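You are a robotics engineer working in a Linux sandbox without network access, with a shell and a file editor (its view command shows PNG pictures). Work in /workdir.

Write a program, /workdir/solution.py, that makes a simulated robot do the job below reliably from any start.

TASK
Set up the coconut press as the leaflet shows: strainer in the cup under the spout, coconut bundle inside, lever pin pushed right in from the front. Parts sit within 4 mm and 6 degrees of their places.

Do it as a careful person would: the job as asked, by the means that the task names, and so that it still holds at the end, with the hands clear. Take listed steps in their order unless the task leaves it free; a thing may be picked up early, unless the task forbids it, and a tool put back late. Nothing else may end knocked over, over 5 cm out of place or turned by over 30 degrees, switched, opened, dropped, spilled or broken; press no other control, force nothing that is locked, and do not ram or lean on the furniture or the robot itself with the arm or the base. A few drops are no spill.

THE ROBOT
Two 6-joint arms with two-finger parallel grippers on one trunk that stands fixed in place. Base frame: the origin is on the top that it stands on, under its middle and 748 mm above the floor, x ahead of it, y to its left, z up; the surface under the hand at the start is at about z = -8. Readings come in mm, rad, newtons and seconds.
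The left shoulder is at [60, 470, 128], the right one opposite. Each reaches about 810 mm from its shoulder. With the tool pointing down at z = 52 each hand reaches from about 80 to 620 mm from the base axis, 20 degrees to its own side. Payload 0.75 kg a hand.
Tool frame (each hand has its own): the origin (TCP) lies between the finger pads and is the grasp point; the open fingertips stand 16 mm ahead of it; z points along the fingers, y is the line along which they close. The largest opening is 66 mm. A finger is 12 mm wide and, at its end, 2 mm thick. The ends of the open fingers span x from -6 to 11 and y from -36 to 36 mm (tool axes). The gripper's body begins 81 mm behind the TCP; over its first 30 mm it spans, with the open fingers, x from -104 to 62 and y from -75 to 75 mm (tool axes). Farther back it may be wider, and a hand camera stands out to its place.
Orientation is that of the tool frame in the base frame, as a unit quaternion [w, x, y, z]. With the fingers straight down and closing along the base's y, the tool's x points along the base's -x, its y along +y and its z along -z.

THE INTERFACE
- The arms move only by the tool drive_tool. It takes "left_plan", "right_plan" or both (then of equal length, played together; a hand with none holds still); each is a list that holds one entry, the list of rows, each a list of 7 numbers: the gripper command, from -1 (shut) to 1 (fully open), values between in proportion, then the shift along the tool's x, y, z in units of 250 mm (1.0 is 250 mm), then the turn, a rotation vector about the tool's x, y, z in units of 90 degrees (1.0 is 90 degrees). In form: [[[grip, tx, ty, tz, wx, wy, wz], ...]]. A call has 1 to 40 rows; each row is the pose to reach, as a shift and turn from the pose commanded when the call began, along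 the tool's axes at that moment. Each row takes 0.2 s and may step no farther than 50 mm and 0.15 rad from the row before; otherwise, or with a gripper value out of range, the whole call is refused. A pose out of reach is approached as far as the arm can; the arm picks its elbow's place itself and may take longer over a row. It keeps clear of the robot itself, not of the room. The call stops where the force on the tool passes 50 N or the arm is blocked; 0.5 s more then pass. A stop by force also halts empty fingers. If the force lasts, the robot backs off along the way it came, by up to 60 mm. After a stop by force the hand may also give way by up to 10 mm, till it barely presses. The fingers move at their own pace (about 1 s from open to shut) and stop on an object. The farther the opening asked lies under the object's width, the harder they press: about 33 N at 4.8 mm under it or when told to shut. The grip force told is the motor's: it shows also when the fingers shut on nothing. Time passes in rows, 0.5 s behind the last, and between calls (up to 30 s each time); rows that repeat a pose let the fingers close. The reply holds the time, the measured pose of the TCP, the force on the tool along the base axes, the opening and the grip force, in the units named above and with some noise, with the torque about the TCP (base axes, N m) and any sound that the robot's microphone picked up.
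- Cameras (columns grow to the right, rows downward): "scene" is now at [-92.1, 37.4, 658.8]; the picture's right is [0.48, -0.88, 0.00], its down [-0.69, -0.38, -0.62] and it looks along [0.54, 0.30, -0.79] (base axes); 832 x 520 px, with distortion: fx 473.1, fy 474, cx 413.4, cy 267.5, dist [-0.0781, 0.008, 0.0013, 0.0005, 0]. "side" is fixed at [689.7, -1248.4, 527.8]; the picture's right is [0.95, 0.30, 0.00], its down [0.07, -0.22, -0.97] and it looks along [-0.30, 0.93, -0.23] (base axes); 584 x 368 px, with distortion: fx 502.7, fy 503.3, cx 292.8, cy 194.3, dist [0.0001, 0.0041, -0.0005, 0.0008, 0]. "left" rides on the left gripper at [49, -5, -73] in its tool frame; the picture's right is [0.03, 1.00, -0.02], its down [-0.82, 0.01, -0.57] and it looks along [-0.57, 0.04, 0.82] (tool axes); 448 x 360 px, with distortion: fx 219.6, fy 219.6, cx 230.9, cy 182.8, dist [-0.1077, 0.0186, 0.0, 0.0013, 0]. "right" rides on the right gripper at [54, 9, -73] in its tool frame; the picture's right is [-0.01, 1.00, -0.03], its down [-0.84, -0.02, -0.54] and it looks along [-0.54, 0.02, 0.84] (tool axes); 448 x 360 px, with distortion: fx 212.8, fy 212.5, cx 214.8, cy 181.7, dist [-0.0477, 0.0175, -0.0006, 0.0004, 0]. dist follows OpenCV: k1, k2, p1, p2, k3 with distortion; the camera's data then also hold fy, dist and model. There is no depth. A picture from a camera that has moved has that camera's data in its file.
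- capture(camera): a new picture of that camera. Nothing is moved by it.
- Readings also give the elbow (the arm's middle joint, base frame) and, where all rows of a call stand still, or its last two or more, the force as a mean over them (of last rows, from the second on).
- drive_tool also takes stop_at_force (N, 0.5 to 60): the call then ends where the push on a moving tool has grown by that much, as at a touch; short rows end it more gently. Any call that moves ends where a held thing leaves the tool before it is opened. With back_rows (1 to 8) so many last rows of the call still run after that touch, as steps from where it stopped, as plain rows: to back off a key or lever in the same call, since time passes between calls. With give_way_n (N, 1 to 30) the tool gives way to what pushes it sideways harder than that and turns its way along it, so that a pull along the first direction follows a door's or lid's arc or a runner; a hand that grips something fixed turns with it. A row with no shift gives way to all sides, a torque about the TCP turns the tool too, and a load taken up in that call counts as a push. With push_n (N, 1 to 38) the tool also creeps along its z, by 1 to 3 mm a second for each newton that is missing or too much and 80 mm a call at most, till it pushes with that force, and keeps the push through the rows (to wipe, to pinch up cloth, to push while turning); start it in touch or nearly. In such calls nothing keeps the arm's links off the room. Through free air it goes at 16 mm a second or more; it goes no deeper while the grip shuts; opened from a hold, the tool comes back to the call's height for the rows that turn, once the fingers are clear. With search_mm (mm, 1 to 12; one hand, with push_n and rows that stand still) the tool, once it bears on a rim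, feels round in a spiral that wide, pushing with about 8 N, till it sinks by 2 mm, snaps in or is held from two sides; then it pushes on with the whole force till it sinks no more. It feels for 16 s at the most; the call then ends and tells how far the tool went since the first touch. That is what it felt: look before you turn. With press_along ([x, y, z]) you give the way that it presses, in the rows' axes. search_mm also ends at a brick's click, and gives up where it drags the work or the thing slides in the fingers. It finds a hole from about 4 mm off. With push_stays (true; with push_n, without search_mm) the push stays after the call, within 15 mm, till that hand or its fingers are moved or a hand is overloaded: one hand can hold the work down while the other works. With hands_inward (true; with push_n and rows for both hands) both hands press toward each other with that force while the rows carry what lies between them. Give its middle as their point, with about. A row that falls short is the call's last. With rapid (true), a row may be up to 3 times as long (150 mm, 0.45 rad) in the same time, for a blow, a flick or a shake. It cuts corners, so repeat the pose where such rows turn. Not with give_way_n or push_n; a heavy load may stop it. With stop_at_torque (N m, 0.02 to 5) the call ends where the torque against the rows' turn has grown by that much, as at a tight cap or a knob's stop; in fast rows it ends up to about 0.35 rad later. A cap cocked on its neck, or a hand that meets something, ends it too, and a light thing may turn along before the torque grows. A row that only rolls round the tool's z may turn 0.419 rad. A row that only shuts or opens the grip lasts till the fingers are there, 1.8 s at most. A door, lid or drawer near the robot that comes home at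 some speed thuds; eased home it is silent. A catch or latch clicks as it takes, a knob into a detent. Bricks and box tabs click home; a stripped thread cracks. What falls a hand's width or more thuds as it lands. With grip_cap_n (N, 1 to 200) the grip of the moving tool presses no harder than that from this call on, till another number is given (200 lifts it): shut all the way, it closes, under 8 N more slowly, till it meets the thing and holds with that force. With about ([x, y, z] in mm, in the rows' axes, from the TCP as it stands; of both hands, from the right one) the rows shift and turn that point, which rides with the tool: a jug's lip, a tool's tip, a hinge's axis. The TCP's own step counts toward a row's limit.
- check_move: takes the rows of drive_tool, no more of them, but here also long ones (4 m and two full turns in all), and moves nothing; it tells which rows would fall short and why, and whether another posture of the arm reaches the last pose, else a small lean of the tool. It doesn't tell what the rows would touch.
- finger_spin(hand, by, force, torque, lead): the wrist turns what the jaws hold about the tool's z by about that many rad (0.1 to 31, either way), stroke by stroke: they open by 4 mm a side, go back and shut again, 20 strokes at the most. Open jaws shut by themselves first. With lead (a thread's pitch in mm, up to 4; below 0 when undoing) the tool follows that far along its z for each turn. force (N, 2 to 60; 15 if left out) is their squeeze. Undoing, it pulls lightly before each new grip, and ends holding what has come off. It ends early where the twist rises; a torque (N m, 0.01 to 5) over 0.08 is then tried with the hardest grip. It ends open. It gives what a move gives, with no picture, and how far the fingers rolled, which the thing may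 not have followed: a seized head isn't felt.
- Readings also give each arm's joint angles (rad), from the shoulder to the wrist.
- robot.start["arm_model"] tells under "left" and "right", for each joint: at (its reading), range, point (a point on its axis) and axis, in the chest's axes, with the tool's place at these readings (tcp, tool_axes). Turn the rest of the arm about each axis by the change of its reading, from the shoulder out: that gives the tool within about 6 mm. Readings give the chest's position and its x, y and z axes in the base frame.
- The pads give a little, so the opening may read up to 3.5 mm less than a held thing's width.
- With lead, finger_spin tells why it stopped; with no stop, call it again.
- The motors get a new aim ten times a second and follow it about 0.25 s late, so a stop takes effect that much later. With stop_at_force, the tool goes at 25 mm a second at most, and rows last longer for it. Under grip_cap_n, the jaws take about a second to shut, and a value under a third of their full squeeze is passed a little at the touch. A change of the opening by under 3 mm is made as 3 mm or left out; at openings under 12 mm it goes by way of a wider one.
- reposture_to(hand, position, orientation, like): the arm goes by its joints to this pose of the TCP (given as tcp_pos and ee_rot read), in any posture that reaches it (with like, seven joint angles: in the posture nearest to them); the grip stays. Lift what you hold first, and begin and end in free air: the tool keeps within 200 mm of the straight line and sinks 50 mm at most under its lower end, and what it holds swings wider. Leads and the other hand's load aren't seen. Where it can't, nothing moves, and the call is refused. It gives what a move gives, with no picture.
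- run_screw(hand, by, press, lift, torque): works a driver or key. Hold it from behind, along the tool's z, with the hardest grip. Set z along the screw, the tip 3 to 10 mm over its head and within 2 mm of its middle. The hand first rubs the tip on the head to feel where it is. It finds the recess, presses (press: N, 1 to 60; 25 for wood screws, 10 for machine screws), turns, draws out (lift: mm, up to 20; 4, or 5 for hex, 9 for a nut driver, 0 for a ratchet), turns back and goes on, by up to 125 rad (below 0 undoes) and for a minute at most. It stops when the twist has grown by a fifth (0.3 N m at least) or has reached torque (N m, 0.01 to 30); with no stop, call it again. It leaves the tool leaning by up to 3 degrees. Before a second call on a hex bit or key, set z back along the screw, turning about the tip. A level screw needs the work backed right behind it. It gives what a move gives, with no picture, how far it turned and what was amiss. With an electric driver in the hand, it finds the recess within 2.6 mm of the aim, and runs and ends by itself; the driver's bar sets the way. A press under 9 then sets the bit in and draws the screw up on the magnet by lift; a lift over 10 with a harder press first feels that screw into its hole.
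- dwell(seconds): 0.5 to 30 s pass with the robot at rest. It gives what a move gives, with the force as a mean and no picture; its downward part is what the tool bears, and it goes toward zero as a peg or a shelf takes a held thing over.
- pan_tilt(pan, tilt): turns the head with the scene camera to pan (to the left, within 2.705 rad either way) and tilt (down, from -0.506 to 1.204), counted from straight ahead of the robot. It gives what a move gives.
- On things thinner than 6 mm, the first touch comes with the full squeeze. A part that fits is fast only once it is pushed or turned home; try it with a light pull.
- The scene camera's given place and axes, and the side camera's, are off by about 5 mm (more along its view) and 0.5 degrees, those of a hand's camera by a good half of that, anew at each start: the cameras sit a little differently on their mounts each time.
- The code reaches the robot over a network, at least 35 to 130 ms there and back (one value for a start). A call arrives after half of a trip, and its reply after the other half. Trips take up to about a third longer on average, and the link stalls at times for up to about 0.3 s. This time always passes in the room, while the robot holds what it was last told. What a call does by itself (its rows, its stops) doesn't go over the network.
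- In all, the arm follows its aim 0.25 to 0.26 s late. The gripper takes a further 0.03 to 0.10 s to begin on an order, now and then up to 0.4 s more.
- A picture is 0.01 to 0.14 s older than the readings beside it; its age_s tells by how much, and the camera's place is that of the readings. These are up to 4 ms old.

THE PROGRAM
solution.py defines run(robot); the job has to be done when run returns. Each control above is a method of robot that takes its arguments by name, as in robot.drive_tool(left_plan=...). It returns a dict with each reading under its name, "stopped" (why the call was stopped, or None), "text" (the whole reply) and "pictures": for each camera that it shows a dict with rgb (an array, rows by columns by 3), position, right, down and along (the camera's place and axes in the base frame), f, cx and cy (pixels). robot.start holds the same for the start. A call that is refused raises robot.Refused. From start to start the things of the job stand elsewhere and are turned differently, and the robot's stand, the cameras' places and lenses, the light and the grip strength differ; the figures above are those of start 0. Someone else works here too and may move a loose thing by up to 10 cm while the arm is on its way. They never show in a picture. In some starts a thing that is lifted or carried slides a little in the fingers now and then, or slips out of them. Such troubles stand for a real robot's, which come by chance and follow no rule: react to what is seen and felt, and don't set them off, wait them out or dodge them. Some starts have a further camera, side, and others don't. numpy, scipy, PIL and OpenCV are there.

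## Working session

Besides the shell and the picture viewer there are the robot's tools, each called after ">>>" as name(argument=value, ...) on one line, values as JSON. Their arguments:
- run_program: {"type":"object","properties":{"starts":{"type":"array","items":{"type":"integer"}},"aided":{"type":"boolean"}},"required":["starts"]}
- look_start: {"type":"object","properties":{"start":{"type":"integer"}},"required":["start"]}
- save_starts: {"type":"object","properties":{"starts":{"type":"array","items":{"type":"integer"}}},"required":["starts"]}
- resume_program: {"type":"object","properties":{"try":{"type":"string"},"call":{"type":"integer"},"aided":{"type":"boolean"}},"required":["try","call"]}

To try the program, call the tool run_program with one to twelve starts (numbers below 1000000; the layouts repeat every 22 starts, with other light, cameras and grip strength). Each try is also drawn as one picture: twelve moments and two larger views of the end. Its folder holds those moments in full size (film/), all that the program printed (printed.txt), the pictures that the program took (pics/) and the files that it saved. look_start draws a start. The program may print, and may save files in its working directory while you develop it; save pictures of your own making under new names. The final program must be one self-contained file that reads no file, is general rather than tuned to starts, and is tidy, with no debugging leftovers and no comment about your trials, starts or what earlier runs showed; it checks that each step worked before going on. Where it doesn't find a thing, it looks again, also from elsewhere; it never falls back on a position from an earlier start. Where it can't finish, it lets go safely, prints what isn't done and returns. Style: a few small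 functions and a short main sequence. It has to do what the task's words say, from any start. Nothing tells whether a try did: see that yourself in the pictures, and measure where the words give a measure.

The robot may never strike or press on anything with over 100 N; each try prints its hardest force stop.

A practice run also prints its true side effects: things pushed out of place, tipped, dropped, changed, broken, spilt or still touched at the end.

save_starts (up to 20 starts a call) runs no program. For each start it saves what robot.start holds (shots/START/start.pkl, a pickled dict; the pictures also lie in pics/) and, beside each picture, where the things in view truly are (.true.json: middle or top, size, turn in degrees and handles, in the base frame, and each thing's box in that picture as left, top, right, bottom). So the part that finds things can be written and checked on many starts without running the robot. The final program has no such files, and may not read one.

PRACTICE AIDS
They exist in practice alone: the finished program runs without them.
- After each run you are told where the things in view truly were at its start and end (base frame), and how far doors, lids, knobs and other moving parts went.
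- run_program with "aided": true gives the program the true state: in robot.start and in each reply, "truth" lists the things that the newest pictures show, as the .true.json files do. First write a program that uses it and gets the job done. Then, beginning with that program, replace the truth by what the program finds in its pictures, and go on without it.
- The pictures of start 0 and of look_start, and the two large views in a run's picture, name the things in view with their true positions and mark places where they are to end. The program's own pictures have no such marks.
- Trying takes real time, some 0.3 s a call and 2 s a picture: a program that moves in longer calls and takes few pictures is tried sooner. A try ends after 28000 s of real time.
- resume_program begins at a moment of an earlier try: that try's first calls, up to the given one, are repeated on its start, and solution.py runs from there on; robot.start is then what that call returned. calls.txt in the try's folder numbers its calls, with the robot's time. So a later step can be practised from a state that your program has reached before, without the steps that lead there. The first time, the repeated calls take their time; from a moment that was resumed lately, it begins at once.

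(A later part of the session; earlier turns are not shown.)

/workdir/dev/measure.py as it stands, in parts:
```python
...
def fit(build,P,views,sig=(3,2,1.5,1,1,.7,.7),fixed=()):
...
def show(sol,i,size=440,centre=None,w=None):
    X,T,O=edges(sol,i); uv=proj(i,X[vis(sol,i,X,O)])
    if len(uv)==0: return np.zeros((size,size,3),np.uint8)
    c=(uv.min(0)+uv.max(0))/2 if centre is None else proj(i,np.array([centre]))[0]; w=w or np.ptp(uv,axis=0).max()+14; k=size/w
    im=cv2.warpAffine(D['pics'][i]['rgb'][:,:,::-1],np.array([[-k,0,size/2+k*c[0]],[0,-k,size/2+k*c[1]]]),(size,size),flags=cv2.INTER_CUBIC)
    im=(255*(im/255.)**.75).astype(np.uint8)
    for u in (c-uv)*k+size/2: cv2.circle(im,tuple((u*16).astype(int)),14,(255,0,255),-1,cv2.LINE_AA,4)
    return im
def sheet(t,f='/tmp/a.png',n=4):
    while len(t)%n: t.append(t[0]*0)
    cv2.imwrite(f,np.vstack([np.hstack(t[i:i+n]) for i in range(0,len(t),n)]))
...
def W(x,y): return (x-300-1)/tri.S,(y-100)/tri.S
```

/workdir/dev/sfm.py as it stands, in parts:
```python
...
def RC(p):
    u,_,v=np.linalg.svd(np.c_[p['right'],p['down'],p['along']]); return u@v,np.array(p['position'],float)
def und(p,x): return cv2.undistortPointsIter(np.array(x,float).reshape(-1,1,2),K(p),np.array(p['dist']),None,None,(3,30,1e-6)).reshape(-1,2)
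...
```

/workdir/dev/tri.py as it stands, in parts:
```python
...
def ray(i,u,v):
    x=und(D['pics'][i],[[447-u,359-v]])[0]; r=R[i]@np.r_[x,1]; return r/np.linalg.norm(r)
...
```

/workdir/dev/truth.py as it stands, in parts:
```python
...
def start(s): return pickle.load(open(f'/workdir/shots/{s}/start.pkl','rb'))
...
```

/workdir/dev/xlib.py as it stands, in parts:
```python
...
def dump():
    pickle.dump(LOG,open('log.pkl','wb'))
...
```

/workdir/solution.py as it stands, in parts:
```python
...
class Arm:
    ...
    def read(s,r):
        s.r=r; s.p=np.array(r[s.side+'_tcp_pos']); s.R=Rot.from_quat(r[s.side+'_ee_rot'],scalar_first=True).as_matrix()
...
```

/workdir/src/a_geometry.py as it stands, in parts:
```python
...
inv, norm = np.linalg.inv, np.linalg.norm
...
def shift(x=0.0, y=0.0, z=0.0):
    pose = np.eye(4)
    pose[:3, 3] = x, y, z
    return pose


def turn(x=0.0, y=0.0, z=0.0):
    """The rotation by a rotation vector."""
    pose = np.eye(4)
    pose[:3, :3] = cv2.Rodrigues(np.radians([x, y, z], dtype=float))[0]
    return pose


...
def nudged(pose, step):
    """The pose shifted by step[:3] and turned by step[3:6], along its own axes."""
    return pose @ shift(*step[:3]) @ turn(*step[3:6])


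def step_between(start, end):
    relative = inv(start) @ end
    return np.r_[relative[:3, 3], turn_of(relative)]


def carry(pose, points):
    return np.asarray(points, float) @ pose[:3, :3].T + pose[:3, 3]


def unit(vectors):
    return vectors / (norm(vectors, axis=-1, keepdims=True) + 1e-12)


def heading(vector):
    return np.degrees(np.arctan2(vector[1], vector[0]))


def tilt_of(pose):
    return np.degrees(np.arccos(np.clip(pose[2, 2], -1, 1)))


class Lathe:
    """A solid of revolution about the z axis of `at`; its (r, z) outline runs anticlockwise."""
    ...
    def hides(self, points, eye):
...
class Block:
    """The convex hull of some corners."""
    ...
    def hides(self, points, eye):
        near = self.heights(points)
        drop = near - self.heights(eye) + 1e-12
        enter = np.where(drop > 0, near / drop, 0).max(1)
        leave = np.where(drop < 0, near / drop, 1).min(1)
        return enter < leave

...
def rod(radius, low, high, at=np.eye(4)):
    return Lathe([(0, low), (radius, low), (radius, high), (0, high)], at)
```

View /tmp/a.png

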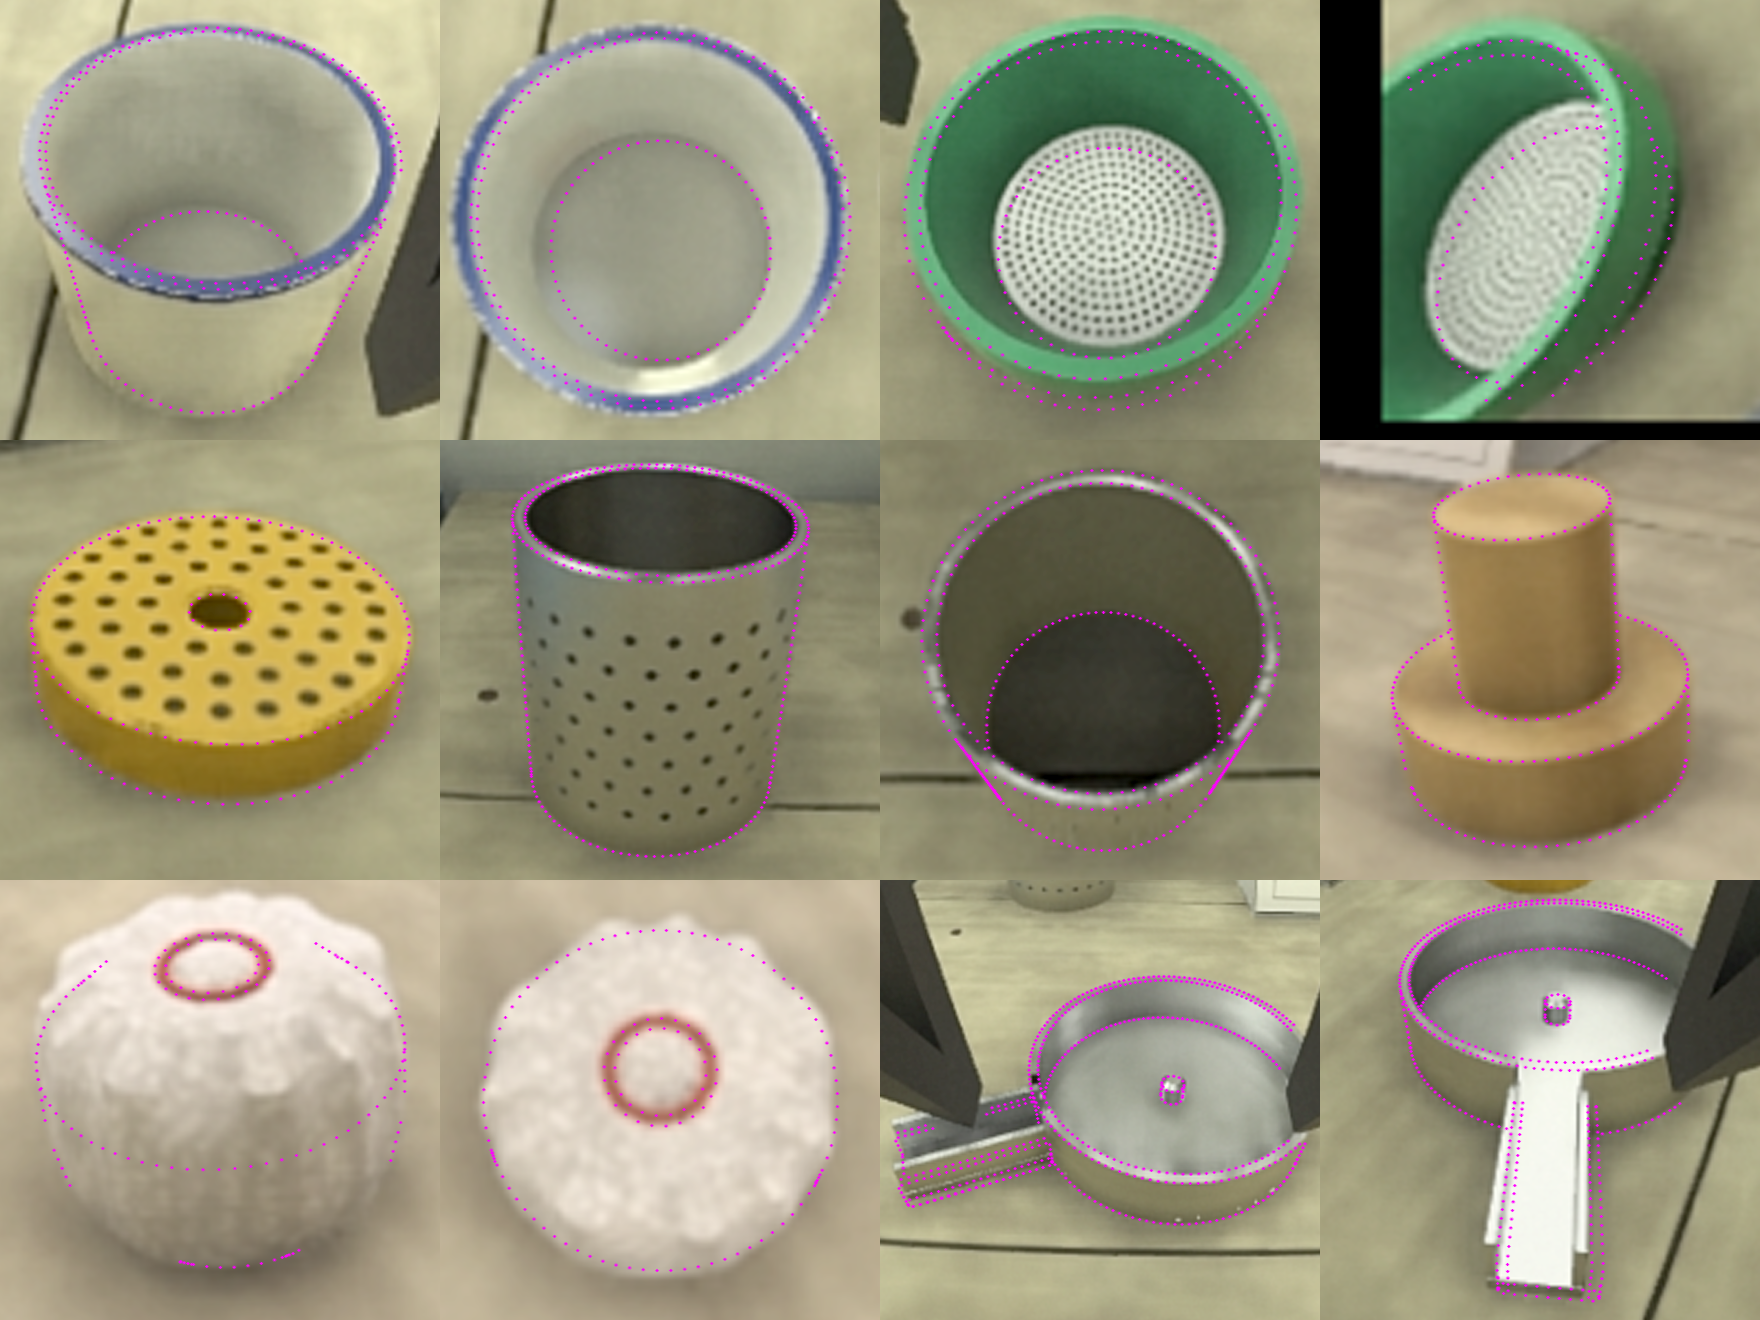

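View /tmp/b.png

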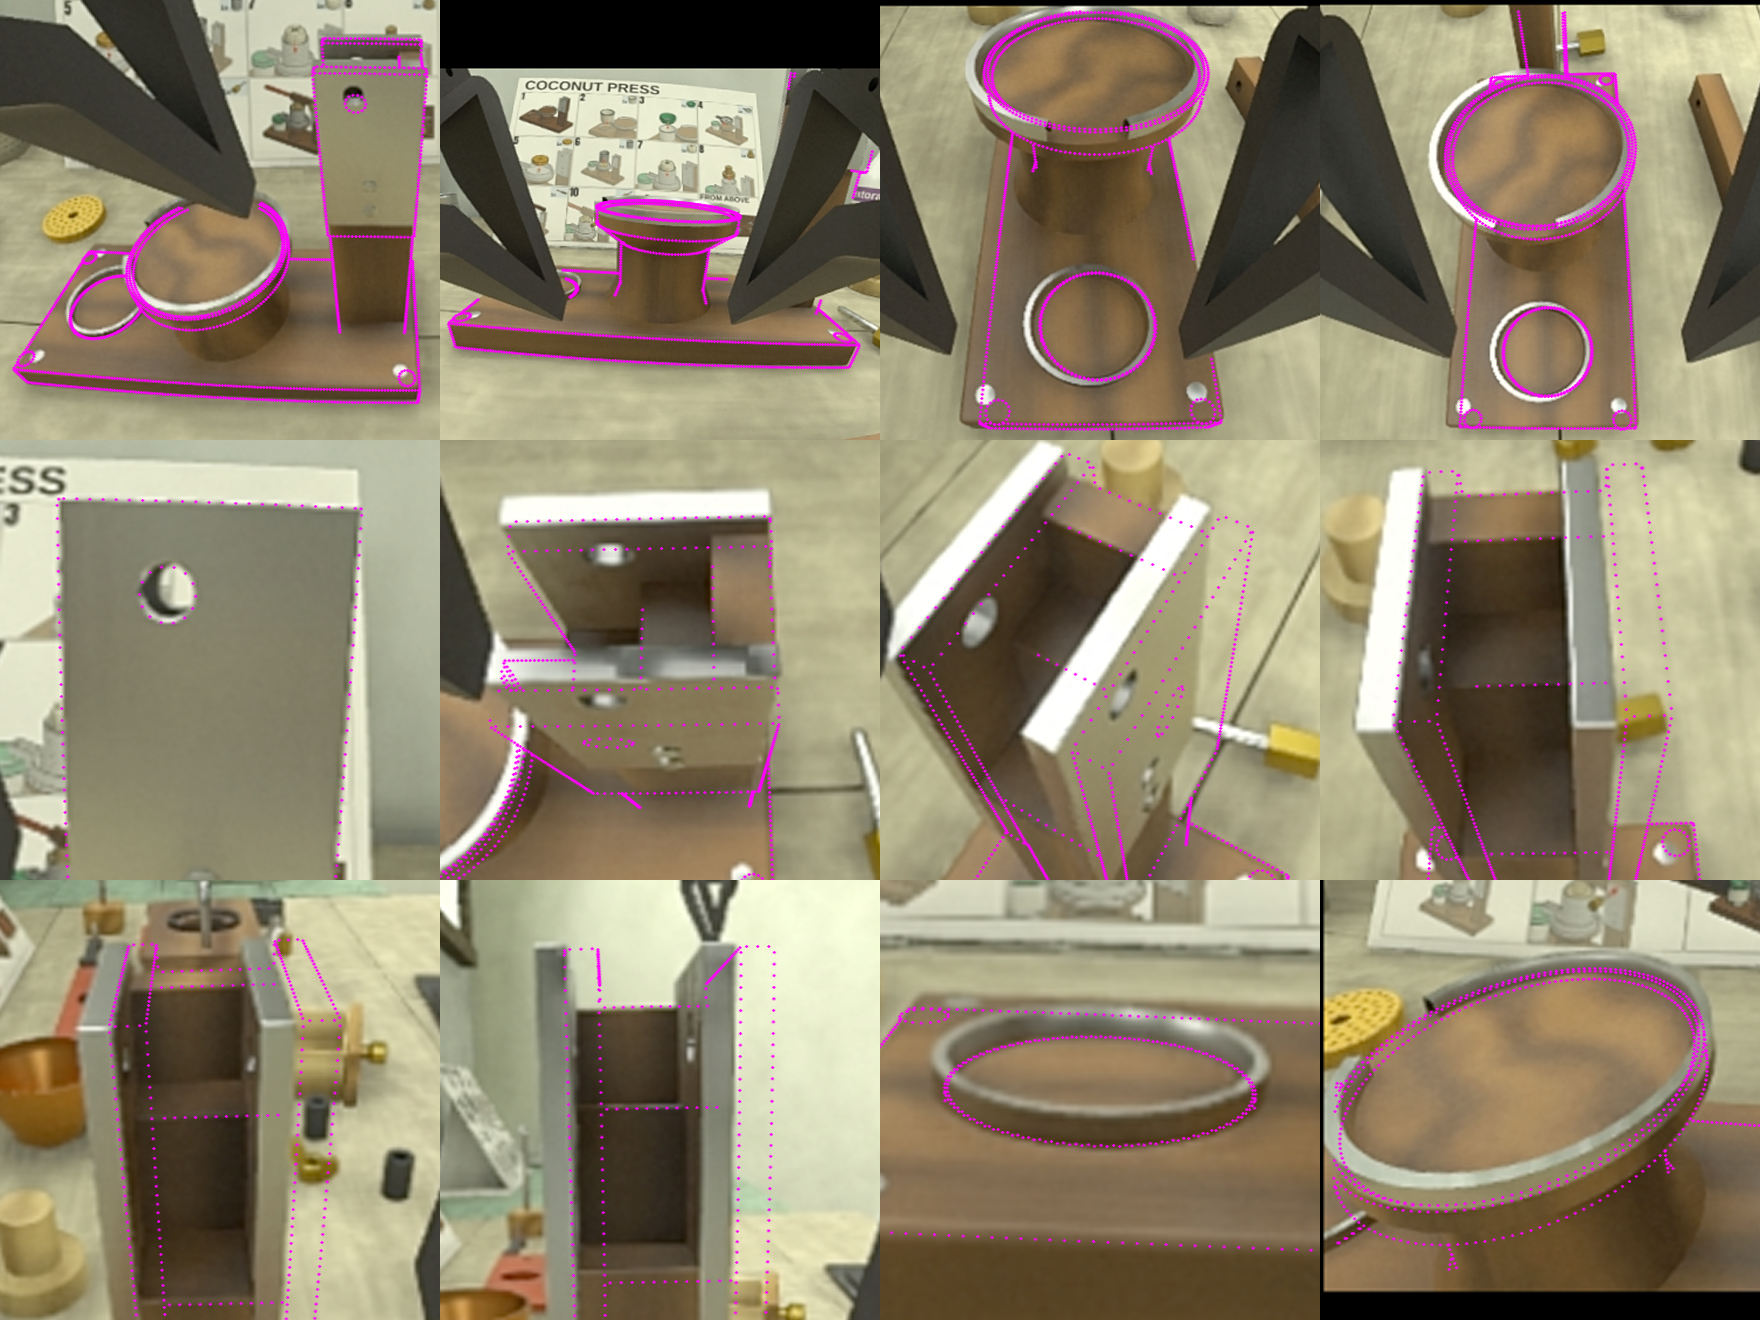

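```bash
cd /workdir/dev; cat > m3.py <<'E'
from measure import *
import pickle
T=[]
def press(x,y,a,x0,x1,w,h,cx,cr,cri,cri0,ch,pr,pri,pri0,ph,ph1,ph2,pr2,ph3,kx0,kx1,kw,kwi,kz0,kz1,px0,px1,pz,lx,lz,bx,bz,hx,hz,hr,sx0,sx1,sy,sr):
    at=shift(x,y)@turn(z=a); B=lambda *q:Block(carry(at,list(itertools.product(*q))))
    return [B((x0,x1),(-w,w),(0,h)),Lathe([(cri0,h),(cr,h),(cr,ch),(cri,ch)],at@shift(cx)),
      Lathe([(0,h),(pr2+5,h),(pr2,h+14),(pr2,ph3),(pr,ph2),(pr,ph),(pri,ph),(pri0,ph1),(0,ph1)],at),
      B((kx0,kx1),(-kw,-kwi),(kz0,kz1)),B((kx0,kx1),(kw,kwi),(kz0,kz1)),B((px0,px1),(-kwi,kwi),(h,pz)),B((lx,px1),(-kwi,kwi),(pz,lz)),B((bx,px1),(-kwi,kwi),(lz,bz)),
      rod(hr,0,.1,at@shift(hx,-kw,hz)@turn(90))]+[rod(sr,0,.6,at@shift(sx,k*sy,h)) for sx in (sx0,sx1) for k in (1,-1)]
P=pickle.load(open('press.pkl','rb'))
P.update(x=42.3,y=68.5,a=-86,x0=-147,x1=141,w=60,h=20,cx=-100,cr=31,cri=28.5,cri0=27,ch=26,pr=54,pri=51,pri0=49,ph=98,ph1=92,pr2=36,ph3=70,ph2=84,kw=18.3,kwi=12.4,pz=172,sx0=-135,sx1=129,sy=48,sr=4.5)
for k in 'kx0 kx1 px0 px1 lx bx hx'.split(): P[k]+=.3
v=[0,1,2,3,4,5,7,8,9,10,11,12,14,15,51,54]
fit(press,P,v,(3,2,1.5,1,1,.7));  pickle.dump(P,open('press2.pkl','wb'))
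s=press(**P); at=shift(P['x'],P['y'])@turn(z=P['a'])
T+=[show(s,i) for i in (14,54)]+[show(s,i,centre=carry(at,[P['hx']+8,0,205]),w=130) for i in (5,8,9,12)]+[show(s,15,centre=carry(at,[P['cx'],0,20]),w=90),show(s,5,centre=carry(at,[0,0,80]),w=160)]
sheet(T,'/tmp/b.png')
E
cat > m4.py <<'E'
from measure import *
T=[]
def do(name,build,v,fixed=(),k=(0,1),**P):
    print(name); fit(build,P,v,(3,3,2),[q for q in P if q not in ('x','y','a')]); fit(build,P,v,(2,1.5,1,1,.7,.7),fixed=fixed); T.extend(show(build(**P),v[i]) for i in k); return P
do('cup',lambda x,y,r0,r1,ri,h,rf,hf:[Lathe([(0,0),(r0,0),(r1,h),(ri,h),(rf,hf),(0,hf)],shift(x,y))],[22,21,23,16],x=-225.3,y=180.7,r0=25,r1=29.5,ri=27.5,h=48,rf=23,hf=3,k=(0,))
do('strainer',lambda x,y,r0,r2,r1,hc,ri,h,rf,hf:[Lathe([(0,0),(r0,0),(r2,hc),(r1,hc),(r1,h),(ri,h),(rf,hf),(0,hf)],shift(x,y))],[25,24,23,28],x=-90.4,y=431.5,r0=22,r2=26,hc=14,r1=29,ri=26.5,h=24,rf=20,hf=2,k=(2,3))
do('bundle',lambda x,y,r0,r1,r2,r3,r4,rr,h:[Lathe([(0,0),(r0,0),(r1,7),(r2,17),(r3,30),(r4,37),(0,38)],shift(x,y)),Lathe([(rr-1.5,39),(rr,39),(rr,h),(rr-1.5,h)],shift(x,y))],[19,37,36,18,7,8,20,44],x=-82,y=-206,r0=21,r1=26,r2=27,r3=26,r4=23,rr=8,h=40,k=(0,))
def lever(x,y,a,x1,xm,x0,w,h,r,rz,hx,hz,hr):
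    at=shift(x,y)@turn(z=a); B=lambda *q:Block(carry(at,list(itertools.product(*q))))
    return [B((xm,x1),(-w,w),(0,h)),rod(r,x0,xm,at@shift(z=rz)@turn(y=90)),rod(hr,0,.1,at@shift(hx,-w,hz)@turn(90))]
x,y=W(193,161); P=do('lever',lever,[16,18,17,19,20,21,22,23,9,10,11,51,50],x=x+1.2,y=y,a=-79,x1=143,xm=0,x0=-143,w=11,h=28,r=9,rz=14,hx=125,hz=14,hr=4.6,fixed=('x1',))
def pin(x,y,a,rk,l0,l1,l2,r,rt,zc):
    at=shift(x,y,zc)@turn(z=a)
    return [Block(carry(at,[(rk*np.cos(t),l,rk*np.sin(t)) for t in np.radians(range(0,360,60)) for l in (l0,l1)])),Lathe([(0,l1),(r,l1),(r,l2-4),(rt,l2),(0,l2)],at@turn(-90))]
x,y=W(335,-13); P=do('pin',pin,[43,39,40,38,14,8,7,3,9],x=x+1.2,y=y,a=-73,rk=11,l0=-35,l1=-7,l2=35,r=4,rt=2.5,zc=9.5,fixed=('l0',))
sheet(T)
E
python3 m4.py & python3 m3.py; wait
```

```text
cup
rms 0.55 x=-224.8, y=180.9
rms 0.23 x=-224.7, y=180.9, r0=25.8, r1=29.6, ri=27.4, h=48.4, rf=23.5, hf=3.9
strainer
rms 0.95 x=-89.7, y=431.5
rms 0.28 x=-89.1, y=431.6, r0=23.5, r2=26.0?, hc=12.0, r1=29.9, ri=27.0, h=24.0, rf=20.1, hf=2.0
bundle
rms 0.71 x=-81.6, y=-205.6
rms 0.41 x=-81.7, y=-205.4, r0=20.0, r1=25.9?, r2=27.3, r3=25.7, r4=24.2, rr=8.0, h=39.5
lever
rms 0.51 x=-113.8, y=67.8, a=-78.8
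rms 0.27 x=-113.8, y=68.2, a=-78.8, xm=0.7, x0=-141.2, w=10.9, h=27.8, r=8.5, rz=13.9, hx=123.2, hz=14.0, hr=4.6
pin
rms 0.66 x=38.1, y=-121.4, a=-74.2
rms 0.32 x=38.2, y=-120.9, a=-73.5, rk=11.0, l1=-7.4, l2=34.4, r=3.5, rt=2.9, zc=9.1
rms 0.30 x=41.8, y=69.3, a=-85.2, x0=-144.9, x1=140.0, w=59.8, h=20.9, cx=-98.3, cr=31.2, cri=28.2, ch=28.0, pr=53.2, pri=49.0, ph=99.0, ph1=91.1, ph2=84.0, pr2=36.1, ph3=70.0, kx0=82.1, kx1=132.2, kw=17.7, kwi=11.8, kz0=133.5, kz1=232.8, px0=82.5, px1=132.1, pz=173.9, lx=105.1, lz=203.4, bx=120.9, bz=225.9, hx=100.3, hz=218.2, hr=4.4, sx0=-132.5, sx1=127.4, sy=48.2, sr=4.3, cri0=27.0?, pri0=49.0
```

View /tmp/a.png

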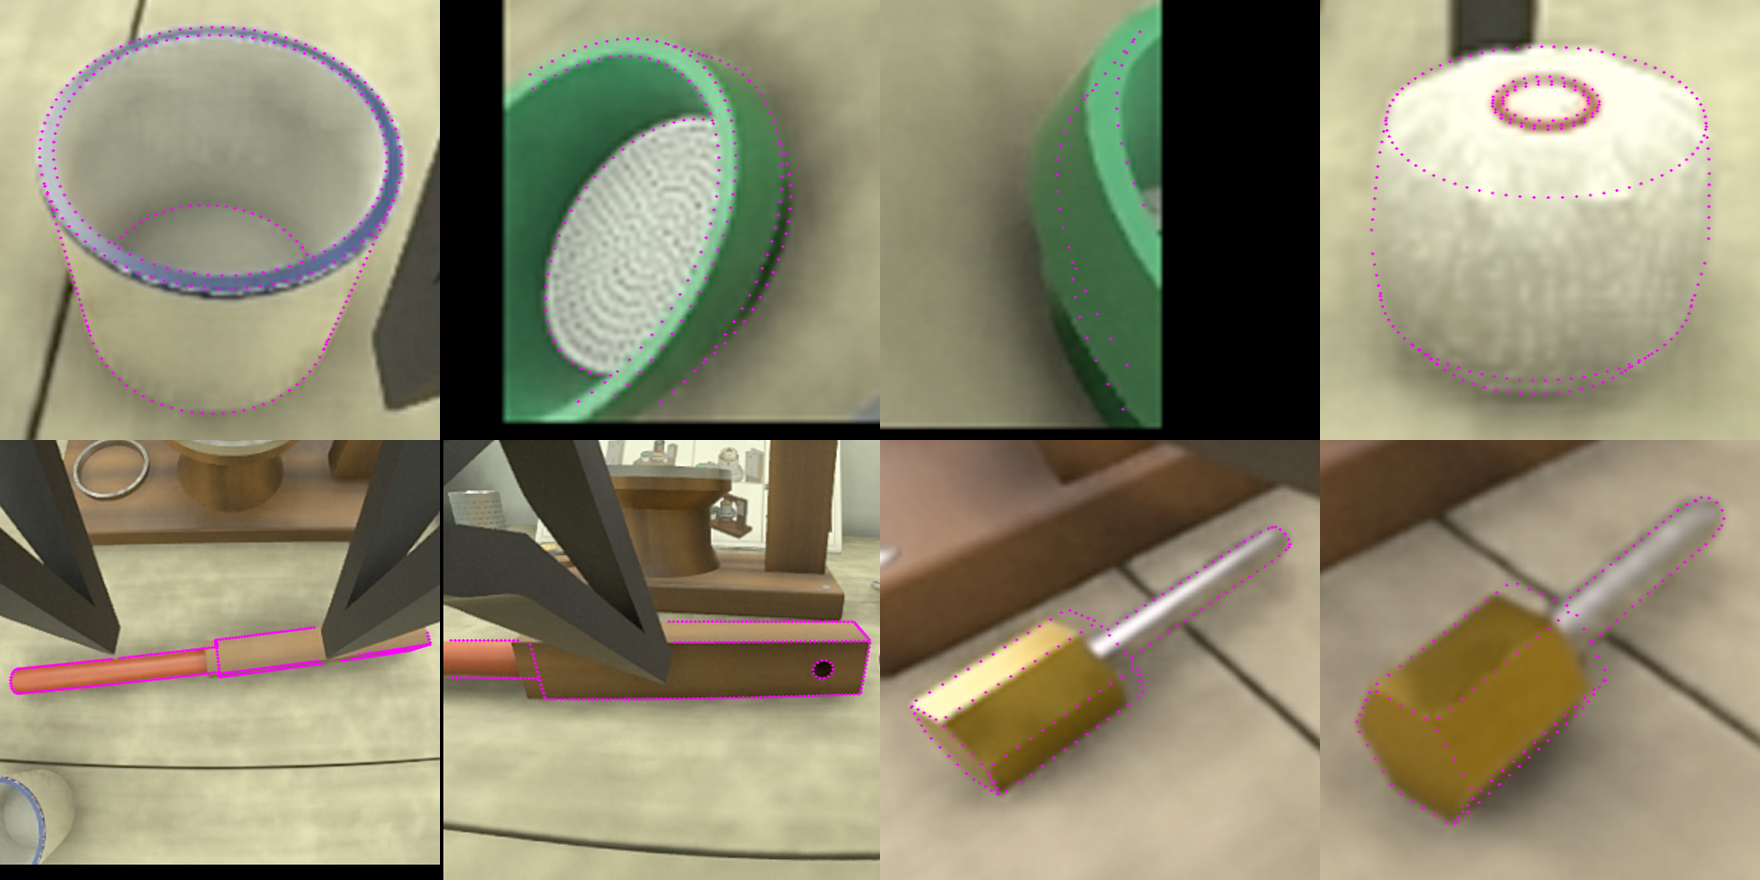

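View /tmp/b.png

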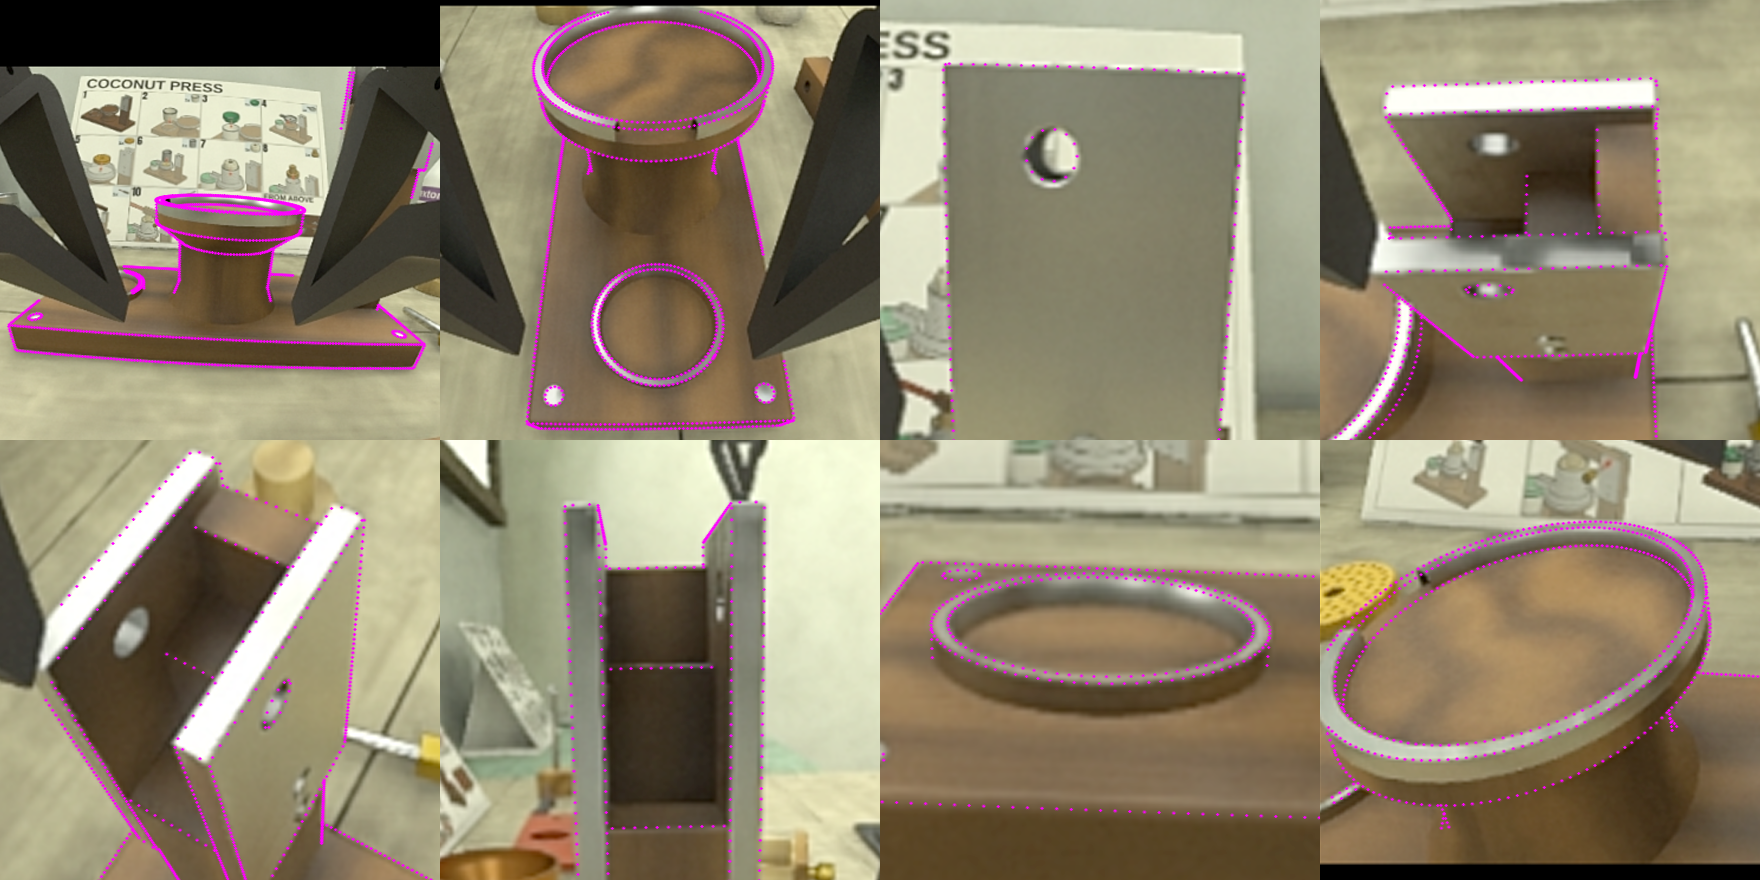

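```bash
cd /workdir
cat > src/c_arm.py <<'E'


# ---------------------------------------------------------------- the arms' kinematics

SHOULDERS = {"left": np.array([60.0, 470, 128]), "right": np.array([60.0, -470, 128])}
UPPER_ARM, FOREARM, WRIST_TO_TCP, CRANK = 305.94, 300.0, 200.0, 11.31
JOINT_RANGE = np.array([[-175, -104, 2, -175, -105, -175], [175, 70, 178, 175, 126, 175]])
JOINT_SIGNS = {"left": np.array([-1, 1, 1, -1, 1, -1]), "right": np.ones(6)}


def pointing(yaw, pitch=0.0, roll=0.0):
    """Fingers down, the camera facing along `yaw`; with `pitch` the fingertips lean that way too."""
    return turn(z=yaw) @ turn(x=roll) @ turn(y=180 - pitch)


def links(side, joints):
    """The frames of the upper arm, the forearm and the tool, each with z along it."""
    waist, shoulder, elbow, roll, pitch, spin = joints
    upper = shift(*SHOULDERS[side]) @ turn(z=waist) @ turn(y=shoulder + CRANK)
    fore = upper @ shift(z=UPPER_ARM) @ turn(y=elbow - CRANK)
    return upper, fore, fore @ shift(z=FOREARM) @ turn(z=roll) @ turn(y=pitch) @ turn(z=spin) @ shift(z=WRIST_TO_TCP)


def joints_for(side, tool):
    """The joint angles for a tool pose; the arm is stretched straight if that is too far."""
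    wrist = tool[:3, 3] - WRIST_TO_TCP * tool[:3, 2] - SHOULDERS[side]
    bend = np.arccos(np.clip((wrist @ wrist - UPPER_ARM ** 2 - FOREARM ** 2) / (2 * UPPER_ARM * FOREARM), -1, 1))
    lean = heading([wrist[2], norm(wrist[:2])]) - heading([UPPER_ARM + FOREARM * np.cos(bend), FOREARM * np.sin(bend)])
    waist, bend = heading(wrist), np.degrees(bend)
    m = (turn(z=waist) @ turn(y=lean + bend)).T @ tool
    return np.array([waist, lean - CRANK, bend + CRANK, heading(m[:, 2]), tilt_of(m), heading([-m[2, 0], m[2, 1]])])


def in_reach(side, tool, spare=3.0):
    joints = joints_for(side, tool)
    within = (joints > JOINT_RANGE[0] + spare) & (joints < JOINT_RANGE[1] - spare)
    return within.all() and joints[2] > CRANK + 16 + 3 * spare and joints[4] > 15 and abs(joints[3]) < 110
E
cat > src/d_views.py <<'E'


# ---------------------------------------------------------------- pictures

class View:
    """One picture, with the pose that the robot tells for it and the calibrated pose."""

    def __init__(self, camera, picture, joints, widths):
        self.camera, self.joints, self.widths = camera, joints, widths
        self.rgb = np.asarray(picture["rgb"])
        self.image = cv2.GaussianBlur(self.rgb.astype(np.float32), (0, 0), 0.6)
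        self.focal = np.array([picture["f"], picture.get("fy", picture["f"])])
        self.centre = np.array([picture["cx"], picture["cy"]])
        self.distortion = np.array(picture.get("dist", np.zeros(5)), float)
        self.told = shift(*picture["position"])
        self.told[:3, :3] = Rotation.from_matrix(np.c_[picture["right"], picture["down"], picture["along"]]).as_matrix()
        self.pose = self.told
        self.robot_solids = []

    @property
    def eye(self):
        return self.pose[:3, 3]

    def project(self, points):
        """Pixels of points, and whether they lie within the picture."""
        local = (points - self.eye) @ self.pose[:3, :3]
        depth = np.maximum(local[..., 2], 1)
        x, y = np.clip(local[..., 0] / depth, -2, 2), np.clip(local[..., 1] / depth, -2, 2)
        k1, k2, p1, p2, k3 = self.distortion
        rr = x * x + y * y
        gain = 1 + rr * (k1 + rr * (k2 + rr * k3)) + 2 * (p1 * y + p2 * x)
        pixels = np.stack([x * gain + p2 * rr, y * gain + p1 * rr], -1) * self.focal + self.centre
        framed = ((pixels > 2) & (pixels < np.array(self.rgb.shape[1::-1]) - 3)).all(-1)
        return pixels, framed & (depth > 1) & (rr < 2.5)

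    def sample(self, pixels, image=None):
        image = self.image if image is None else image
        return cv2.remap(image, pixels.astype(np.float32), None, cv2.INTER_LINEAR, borderMode=cv2.BORDER_REPLICATE)

    def features(self):
        """SIFT features off the robot: their rays in the camera's axes, and their descriptors."""
        sift = cv2.SIFT_create(1500, contrastThreshold=0.008, enable_precise_upscale=True)
        keys, descriptors = sift.detectAndCompute(cv2.cvtColor(self.rgb, cv2.COLOR_RGB2GRAY), None)
        if not keys:
            return np.zeros((0, 3)), np.zeros((0, 128), np.float32)
        flat = (np.array([[key.pt] for key in keys]) - self.centre) / self.focal
        flat = cv2.undistortPointsIter(flat, np.eye(3), self.distortion, None, None, (3, 30, 1e-6))
        rays = np.c_[flat[:, 0], np.ones(len(keys))]
        far = carry(self.pose, rays * (700 if self.camera == "scene" else 120))
        keep = unhidden(far, self.eye, self.robot_solids) & self.project(far)[1]
        return rays[keep], np.sqrt(descriptors / descriptors.sum(1, keepdims=True))[keep]


def unhidden(points, eye, solids):
    free = np.ones(len(points), bool)
    rays = unit(points - eye)
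    for solid in solids:
        middle = solid.hull.mean(0)
        near = free & (norm(np.cross(middle - eye, rays), axis=1) < norm(solid.hull - middle, axis=1).max())
        if near.any():
            free[near] = ~solid.hides(points[near], eye)
    return free


class Calibration:
    """Joint offsets, camera mounts and the table's height, by bundle adjustment over all pictures added."""

    CAMERAS = ("left", "right", "scene")
    SPREAD = np.array([1.5, 1, 1, 3, 3, 3, 3, 3, 3, 0.3, 0.3, 0.3] * 2 + [1] * 6 + [6, 6, 8, 0.5, 0.5, 0.5] + [20])

    def __init__(self):
        self.values = np.zeros(37)
        self.views, self.features, self.pairs = [], [], []

    @property
    def table(self):
        return self.values[36]

    def offsets(self, side):
        return self.values[12 * self.CAMERAS.index(side):][:6]

    def correct(self, view, change=0.0):
        own = self.values[12 * self.CAMERAS.index(view.camera):][:12] + change
        if view.camera == "scene":
            return nudged(view.told, own[6:])
        joints = view.joints[view.camera]
        return links(view.camera, joints + own[:6])[2] @ inv(links(view.camera, joints)[2]) @ nudged(view.told, own[6:])

    def add(self, view):
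        """Matches a picture's features with those of the earlier pictures."""
        rays, descriptors = view.features()
        firsts = np.cumsum([0] + [len(r) for r, _ in self.features])
        for other, (other_rays, other_descriptors), first in zip(self.views, self.features, firsts):
            if min(len(rays), len(other_rays)) < 20 or norm(view.eye - other.eye) < 15:
                continue
            unlike = 1 - descriptors @ other_descriptors.T
            best, two = unlike.argmin(1), np.partition(unlike, 1, axis=1)
            planes = np.cross(unit(rays) @ view.pose[:3, :3].T, unit(other_rays[best]) @ other.pose[:3, :3].T)
            mine = np.flatnonzero((two[:, 0] < 0.6 * two[:, 1]) & (unlike.argmin(0)[best] == np.arange(len(best)))
                                  & (abs(planes @ unit(view.eye - other.eye)) < 0.25))
            if len(mine) >= 12:
                agree = cv2.findEssentialMat(rays[mine, :2], other_rays[best[mine], :2], np.eye(3), threshold=0.005)[1]
                if agree is not None and agree.sum() >= 12:
                    mine = mine[agree.ravel() > 0]
                    self.pairs += list(zip(firsts[-1] + mine, first + best[mine]))
        self.views.append(view)
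        self.features.append((rays, descriptors))

    def tracks(self):
        """For each sighting of a feature seen thrice: its view, its point and its ray."""
        rays = np.vstack([r for r, _ in self.features])
        views = np.repeat(np.arange(len(self.views)), [len(r) for r, _ in self.features])
        graph = sparse.coo_matrix((np.ones(len(self.pairs)), tuple(np.transpose(self.pairs))), (len(rays),) * 2)
        labels = connected_components(graph, directed=False)[1]
        sightings = np.bincount(labels)
        distinct = np.bincount(np.unique(np.c_[labels, views], axis=0)[:, 0])
        keep = ((sightings >= 3) & (sightings == distinct))[labels]
        return views[keep], np.unique(labels[keep], return_inverse=True)[1], rays[keep]

    def solve(self, tolerances):
        """One Gauss-Newton step for each tolerance (pixels); returns the median error."""
        which, point, rays = self.tracks()
        per_point = sparse.csr_matrix((np.ones(len(point)), (point, np.arange(len(point)))))
        focal = np.array([view.focal[0] for view in self.views])[which]

        def total(blocks):
            return (per_point @ blocks.reshape(len(point), -1)).reshape(-1, *blocks.shape[1:])

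        weight = np.ones(len(point))
        for tolerance in tolerances:
            poses = np.array([view.pose for view in self.views])[which]
            axes, eyes = poses[:, :3, :3], poses[:, :3, 3]
            lines = axes @ unit(rays)[..., None]
            across = (np.eye(3) - lines * lines.mT) * weight[:, None, None]
            across += 1e-7 * np.eye(3) * weight[:, None, None]
            points = np.linalg.solve(total(across), total(across @ eyes[..., None]))[..., 0]
            local = ((points[point] - eyes)[:, None] @ axes)[:, 0]
            depth = np.maximum(local[:, 2], 30)
            error = (local[:, :2] / depth[:, None] - rays[:, :2]) * focal[:, None]
            trust = (local[:, 2] > 60) / (1 + (norm(error, axis=1) / tolerance) ** 2) / tolerance ** 2 + 1e-9
            weight = trust * (focal / depth) ** 2
            lens = (np.eye(2, 3) - rays[:, :2, None] * [0, 0, 1]) * np.sqrt(weight)[:, None, None]
            by_values = np.concatenate([-lens, np.cross(lens, local[:, None])], 2) @ self.slopes()[which]
            by_point = lens @ axes.mT
            error = (error * np.sqrt(trust)[:, None])[..., None]
            self.step(points, by_values, error, total(by_point.mT @ by_point), total(by_point.mT @ by_values),
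                      total(by_point.mT @ error), tolerance)
        miss = norm(error[..., 0], axis=1) / np.sqrt(trust)
        sure = np.linalg.eigvalsh(total(by_point.mT @ by_point))[:, 0] > 0.03
        self.points = points[sure & (per_point @ (miss > 1.2) == 0)]
        return np.median(miss)

    def slopes(self):
        """How each view's pose changes with the values (mm and radians, in its own axes)."""
        slopes = np.zeros((len(self.views), 6, 37))
        for slope, view in zip(slopes, self.views):
            first = 12 * self.CAMERAS.index(view.camera)
            for k, change in enumerate(np.eye(12) * 0.01):
                slope[:, first + k] = step_between(view.pose, self.correct(view, change)) * 100
        slopes[:, 3:] *= np.pi / 180
        return slopes

    def step(self, points, by_values, error, point_point, point_values, point_error, tolerance):
        """Eliminates the points from the normal equations; those near the table's top are held level."""
        heights = points[abs(points[:, 2] + 5) < 30, 2]
        if tolerance > 1 and len(heights):
            self.values[36] = np.median(heights)
        above = points[:, 2] - self.table
        level = (tolerance <= 1) * (abs(above) < 4) / (1 + above ** 2)
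        point_point[:, 2, 2] += level
        point_values[:, 2, 36] -= level
        point_error[:, 2, 0] += level * above
        flat = by_values.reshape(-1, 37)
        matrix = flat.T @ flat + np.diag(self.SPREAD ** -2.0)
        vector = flat.T @ error.ravel() + self.values / self.SPREAD ** 2
        matrix[36, 36] += level.sum()
        vector[36] -= level @ above
        share = point_values.mT @ inv(point_point + 1e-7 * np.eye(3))
        self.values -= np.linalg.solve(matrix - (share @ point_values).sum(0), vector - (share @ point_error).sum(0)[:, 0])
        for view in self.views:
            view.pose = self.correct(view)
E
cat > dev/design.py <<'E'
# choose survey poses
import sys; exec(''.join(open(f'/workdir/src/{f}.py').read() for f in ('a_geometry','c_arm')))
CAM=shift(51,0,-73); CAM[:3,:3]=np.array([[0,1,0],[-.83,0,-.558],[-.558,0,.83]]).T
def jac(side,T,cam):
    q=joints_for(side,T); f=lambda d: nudged(links(side,q+d[:6])[2]@CAM,d[6:]) if cam else links(side,q+d[:6])[2]
    T0=f(np.zeros(12)); return np.array([step_between(T0,f(d))*100 for d in np.eye(12)*.01]).T
SP=np.array([1.5,1,1,3,3,3,3,3,3,.3,.3,.3])
def ev(side,V,W):
    H=np.diag(SP**-2.)
    for v in V:
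        T=shift(*v[:3])@pointing(*v[3:]); J=jac(side,T,1)/np.array([.6,.6,.6,.1,.1,.1])[:,None]; H=H+J.T@J
        c=T@CAM; d=c[:3,:3]@[0,-.3,1]
        print(v,in_reach(side,T),joints_for(side,T).round(),'aims',(c[:3,3]-d*c[2,3]/d[2])[:2].round())
    C=inv(H); print(np.sqrt(np.diag(C)).round(2))
    for w in W:
        J=jac(side,shift(*w[:3])@pointing(*w[3:]),0); print(w,np.sqrt(np.diag(J@C@J.T)).round(2))
LEFT=[(470,510,260,-10,-10,0),(300,530,250,-60,0,25),(230,400,250,-100,-20,-15),(190,280,250,40,0,0),(190,190,260,-10,30,-20),(330,130,300,-10,0,0),(430,260,295,-100,-5,10),(340,340,260,-30,-20,0)]
RIGHT=[(420,-190,270,60,-10,0),(400,-140,280,110,15,-20),(290,-90,290,15,0,20),(170,-130,260,100,-20,0),(180,-150,250,30,25,-10),(260,-250,260,50,0,0)]
ev('left',LEFT,[(340,160,100,-45),(100,300,20,-80),(500,500,20,0)])
ev('right',RIGHT,[(300,50,200,0,30),(400,-80,10,30),(200,-80,10,60)])
E
python3 dev/design.py
```

```text
(470, 510, 260, -10, -10, 0) True [  4.  19.  59.   3. 112.  15.] aims [475. 509.]
(300, 530, 250, -60, 0, 25) True [  6. -37. 122.  10.  72.  65.] aims [429. 539.]
(230, 400, 250, -100, -20, -15) True [-35. -20. 110.  13. 112.  70.] aims [171. 451.]
(190, 280, 250, 40, 0, 0) True [-56. -24. 110.   0.  95. -96.] aims [228. 312.]
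(190, 190, 260, -10, 30, -20) True [-78. -29. 118.  24.  63. -79.] aims [429.  52.]
(330, 130, 300, -10, 0, 0) True [-52.  19.  50.   0. 111. -42.] aims [394. 119.]
(430, 260, 295, -100, -5, 10) True [-34.  10.  65.   9.  98.  68.] aims [475. 214.]
(340, 340, 260, -30, -20, 0) True [-26.   3.  82.   2. 115.   5.] aims [306. 360.]
[0.05 0.05 0.12 0.04 0.11 0.3  0.37 0.33 0.5  0.04 0.17 0.25]
(340, 160, 100, -45) [0.31 0.32 0.52 0.04 0.04 0.3 ]
(100, 300, 20, -80) [0.49 0.14 0.39 0.03 0.04 0.3 ]
(500, 500, 20, 0) [0.38 0.33 0.48 0.03 0.04 0.3 ]
(420, -190, 270, 60, -10, 0) False [ 39.  33.  34.  -4. 123. -23.] aims [ 423. -184.]
(400, -140, 280, 110, 15, -20) True [ 41.   7.  75.   7.  75. -72.] aims [443.  41.]
(290, -90, 290, 15, 0, 20) True [52.  9. 69. 16. 90. 38.] aims [328.  29.]
(170, -130, 260, 100, -20, 0) True [ 76.  12.  70.  -9. 116. -26.] aims [ 177. -169.]
(180, -150, 250, 30, 25, -10) True [ 84. -10. 101. -26.  82.  54.] aims [370. -91.]
(260, -250, 260, 50, 0, 0) True [ 48. -12.  97.   0.  95.  -2.] aims [ 294. -210.]
[0.05 0.08 0.14 0.06 0.11 0.3  0.44 0.39 0.53 0.06 0.17 0.25]
(300, 50, 200, 0, 30) [0.47 0.35 0.58 0.06 0.06 0.3 ]
(400, -80, 10, 30) [0.37 0.45 0.56 0.05 0.06 0.3 ]
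(200, -80, 10, 60) [0.5  0.38 0.47 0.05 0.06 0.3 ]
```

```bash
cd /workdir; cat > dev/x3.py <<'E'

import pickle,time
LOG={'views':[],'moves':[]}
class H:
    def __init__(s,rig,side):
        s.rig=rig; s.side=side; s.aim=s.told; s.grip=1.; LOG[side+'0']=s.aim
    @property
    def told(s):
        r=s.rig.reading; T=shift(*r[s.side+'_tcp_pos']); T[:3,:3]=Rotation.from_quat(r[s.side+'_ee_rot'],scalar_first=True).as_matrix(); return T
    def go(s,T,tag='',hold=1,pace=35,**kw):
        d=step_between(s.aim,T); n=int(max(norm(d[:3])/pace,norm(d[3:])/7))+1
        rows=[[s.grip,*map(float,d*k/n/np.repeat([250,90],3))] for k in list(range(1,n+1))+[n]*hold]
        r=s.rig.reading=s.rig.robot.drive_tool(**{s.side+'_plan':[rows]},**kw); s.aim=T
        if r['stopped']: s.aim=s.told
        if r['stopped'] or 'reach' in r['text']: print(tag,r['text'].split('\n')[-1])
        LOG['moves'].append(dict(side=s.side,tag=tag,aim=T,told=s.told,r={k:v for k,v in r.items() if k not in('pictures',)}))
class Rig:
    def __init__(s,robot): s.robot=robot; s.reading=robot.start; s.h={k:H(s,k) for k in SHOULDERS}
    def look(s,cam,tag=''):
        p=dict(s.robot.capture(camera=cam)['pictures'][cam])
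        LOG['views'].append((cam,p,{k:joints_for(k,h.told) for k,h in s.h.items()},{k:s.reading[k+'_gripper_width'] for k in s.h},tag))
SURVEY={'left':[(470,510,260,-10,-10,0),(300,530,250,-60,0,25),(230,400,250,-100,-20,-15),(190,280,250,40,0,0),(190,190,270,-10,30,-20),(330,130,300,-10,0,0),(430,260,295,-100,-5,10),(340,340,260,-30,-20,0)],
'right':[(410,-200,260,60,-5,0),(400,-140,280,110,15,-20),(290,-90,290,15,0,20),(170,-130,260,100,-20,0),(180,-150,250,30,25,-10),(260,-250,260,50,0,0)]}
def P(*v): return shift(*v[:3])@pointing(*v[3:])
def survey(g):
    for side,V in SURVEY.items():
        for v in V: g.h[side].go(P(*v),'survey'); g.look(side)
        g.h[side].go(P(240,640,290,40) if side=='left' else P(270,-500,300,0))
    for pan,tilt in ((.55,.95),(0,1.1)):
        g.reading=g.robot.pan_tilt(pan=pan,tilt=tilt); g.look('scene')
def run(robot):
    g=Rig(robot); survey(g)
    L=g.h['left']
    if robot.start.get('truth'):
        for base in (P(300,330,150,-30),P(240,20,190,-60)):
            L.go(shift(*base[:2,3],260)@pointing(-45)); L.go(base,'base')
            for k in range(2): L.go(base,'wait',hold=5)
            for ax in range(3):
                for d in [2,4,6,8,10,8,6,4,2,0,-2,-4,-6,-8,-6,-4,-2,0]:
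                    L.go(shift(*np.eye(3)[ax]*d)@base,f'ax{ax}',hold=0)
        g.reading=robot.pan_tilt(pan=.55,tilt=.5)
        for v in [(230,230,330,-50,0),(230,230,350,40,0),(230,230,330,-140,0),(210,200,420,-50,60),(200,200,450,-140,90)]:
            L.go(P(*v)); g.look('scene','grip'); g.look('side','grip')
        L.go(P(300,330,260,-30,10))
        for gr in (1,.5,0,-.5,-1):
            L.grip=gr; L.go(L.aim,'grip'); g.look('left','fing')
        g.look('scene','grip')
    pickle.dump(LOG,open('log.pkl','wb'))
E
cat src/a_geometry.py src/c_arm.py dev/x3.py > solution.py
```

```text
(no output)
```

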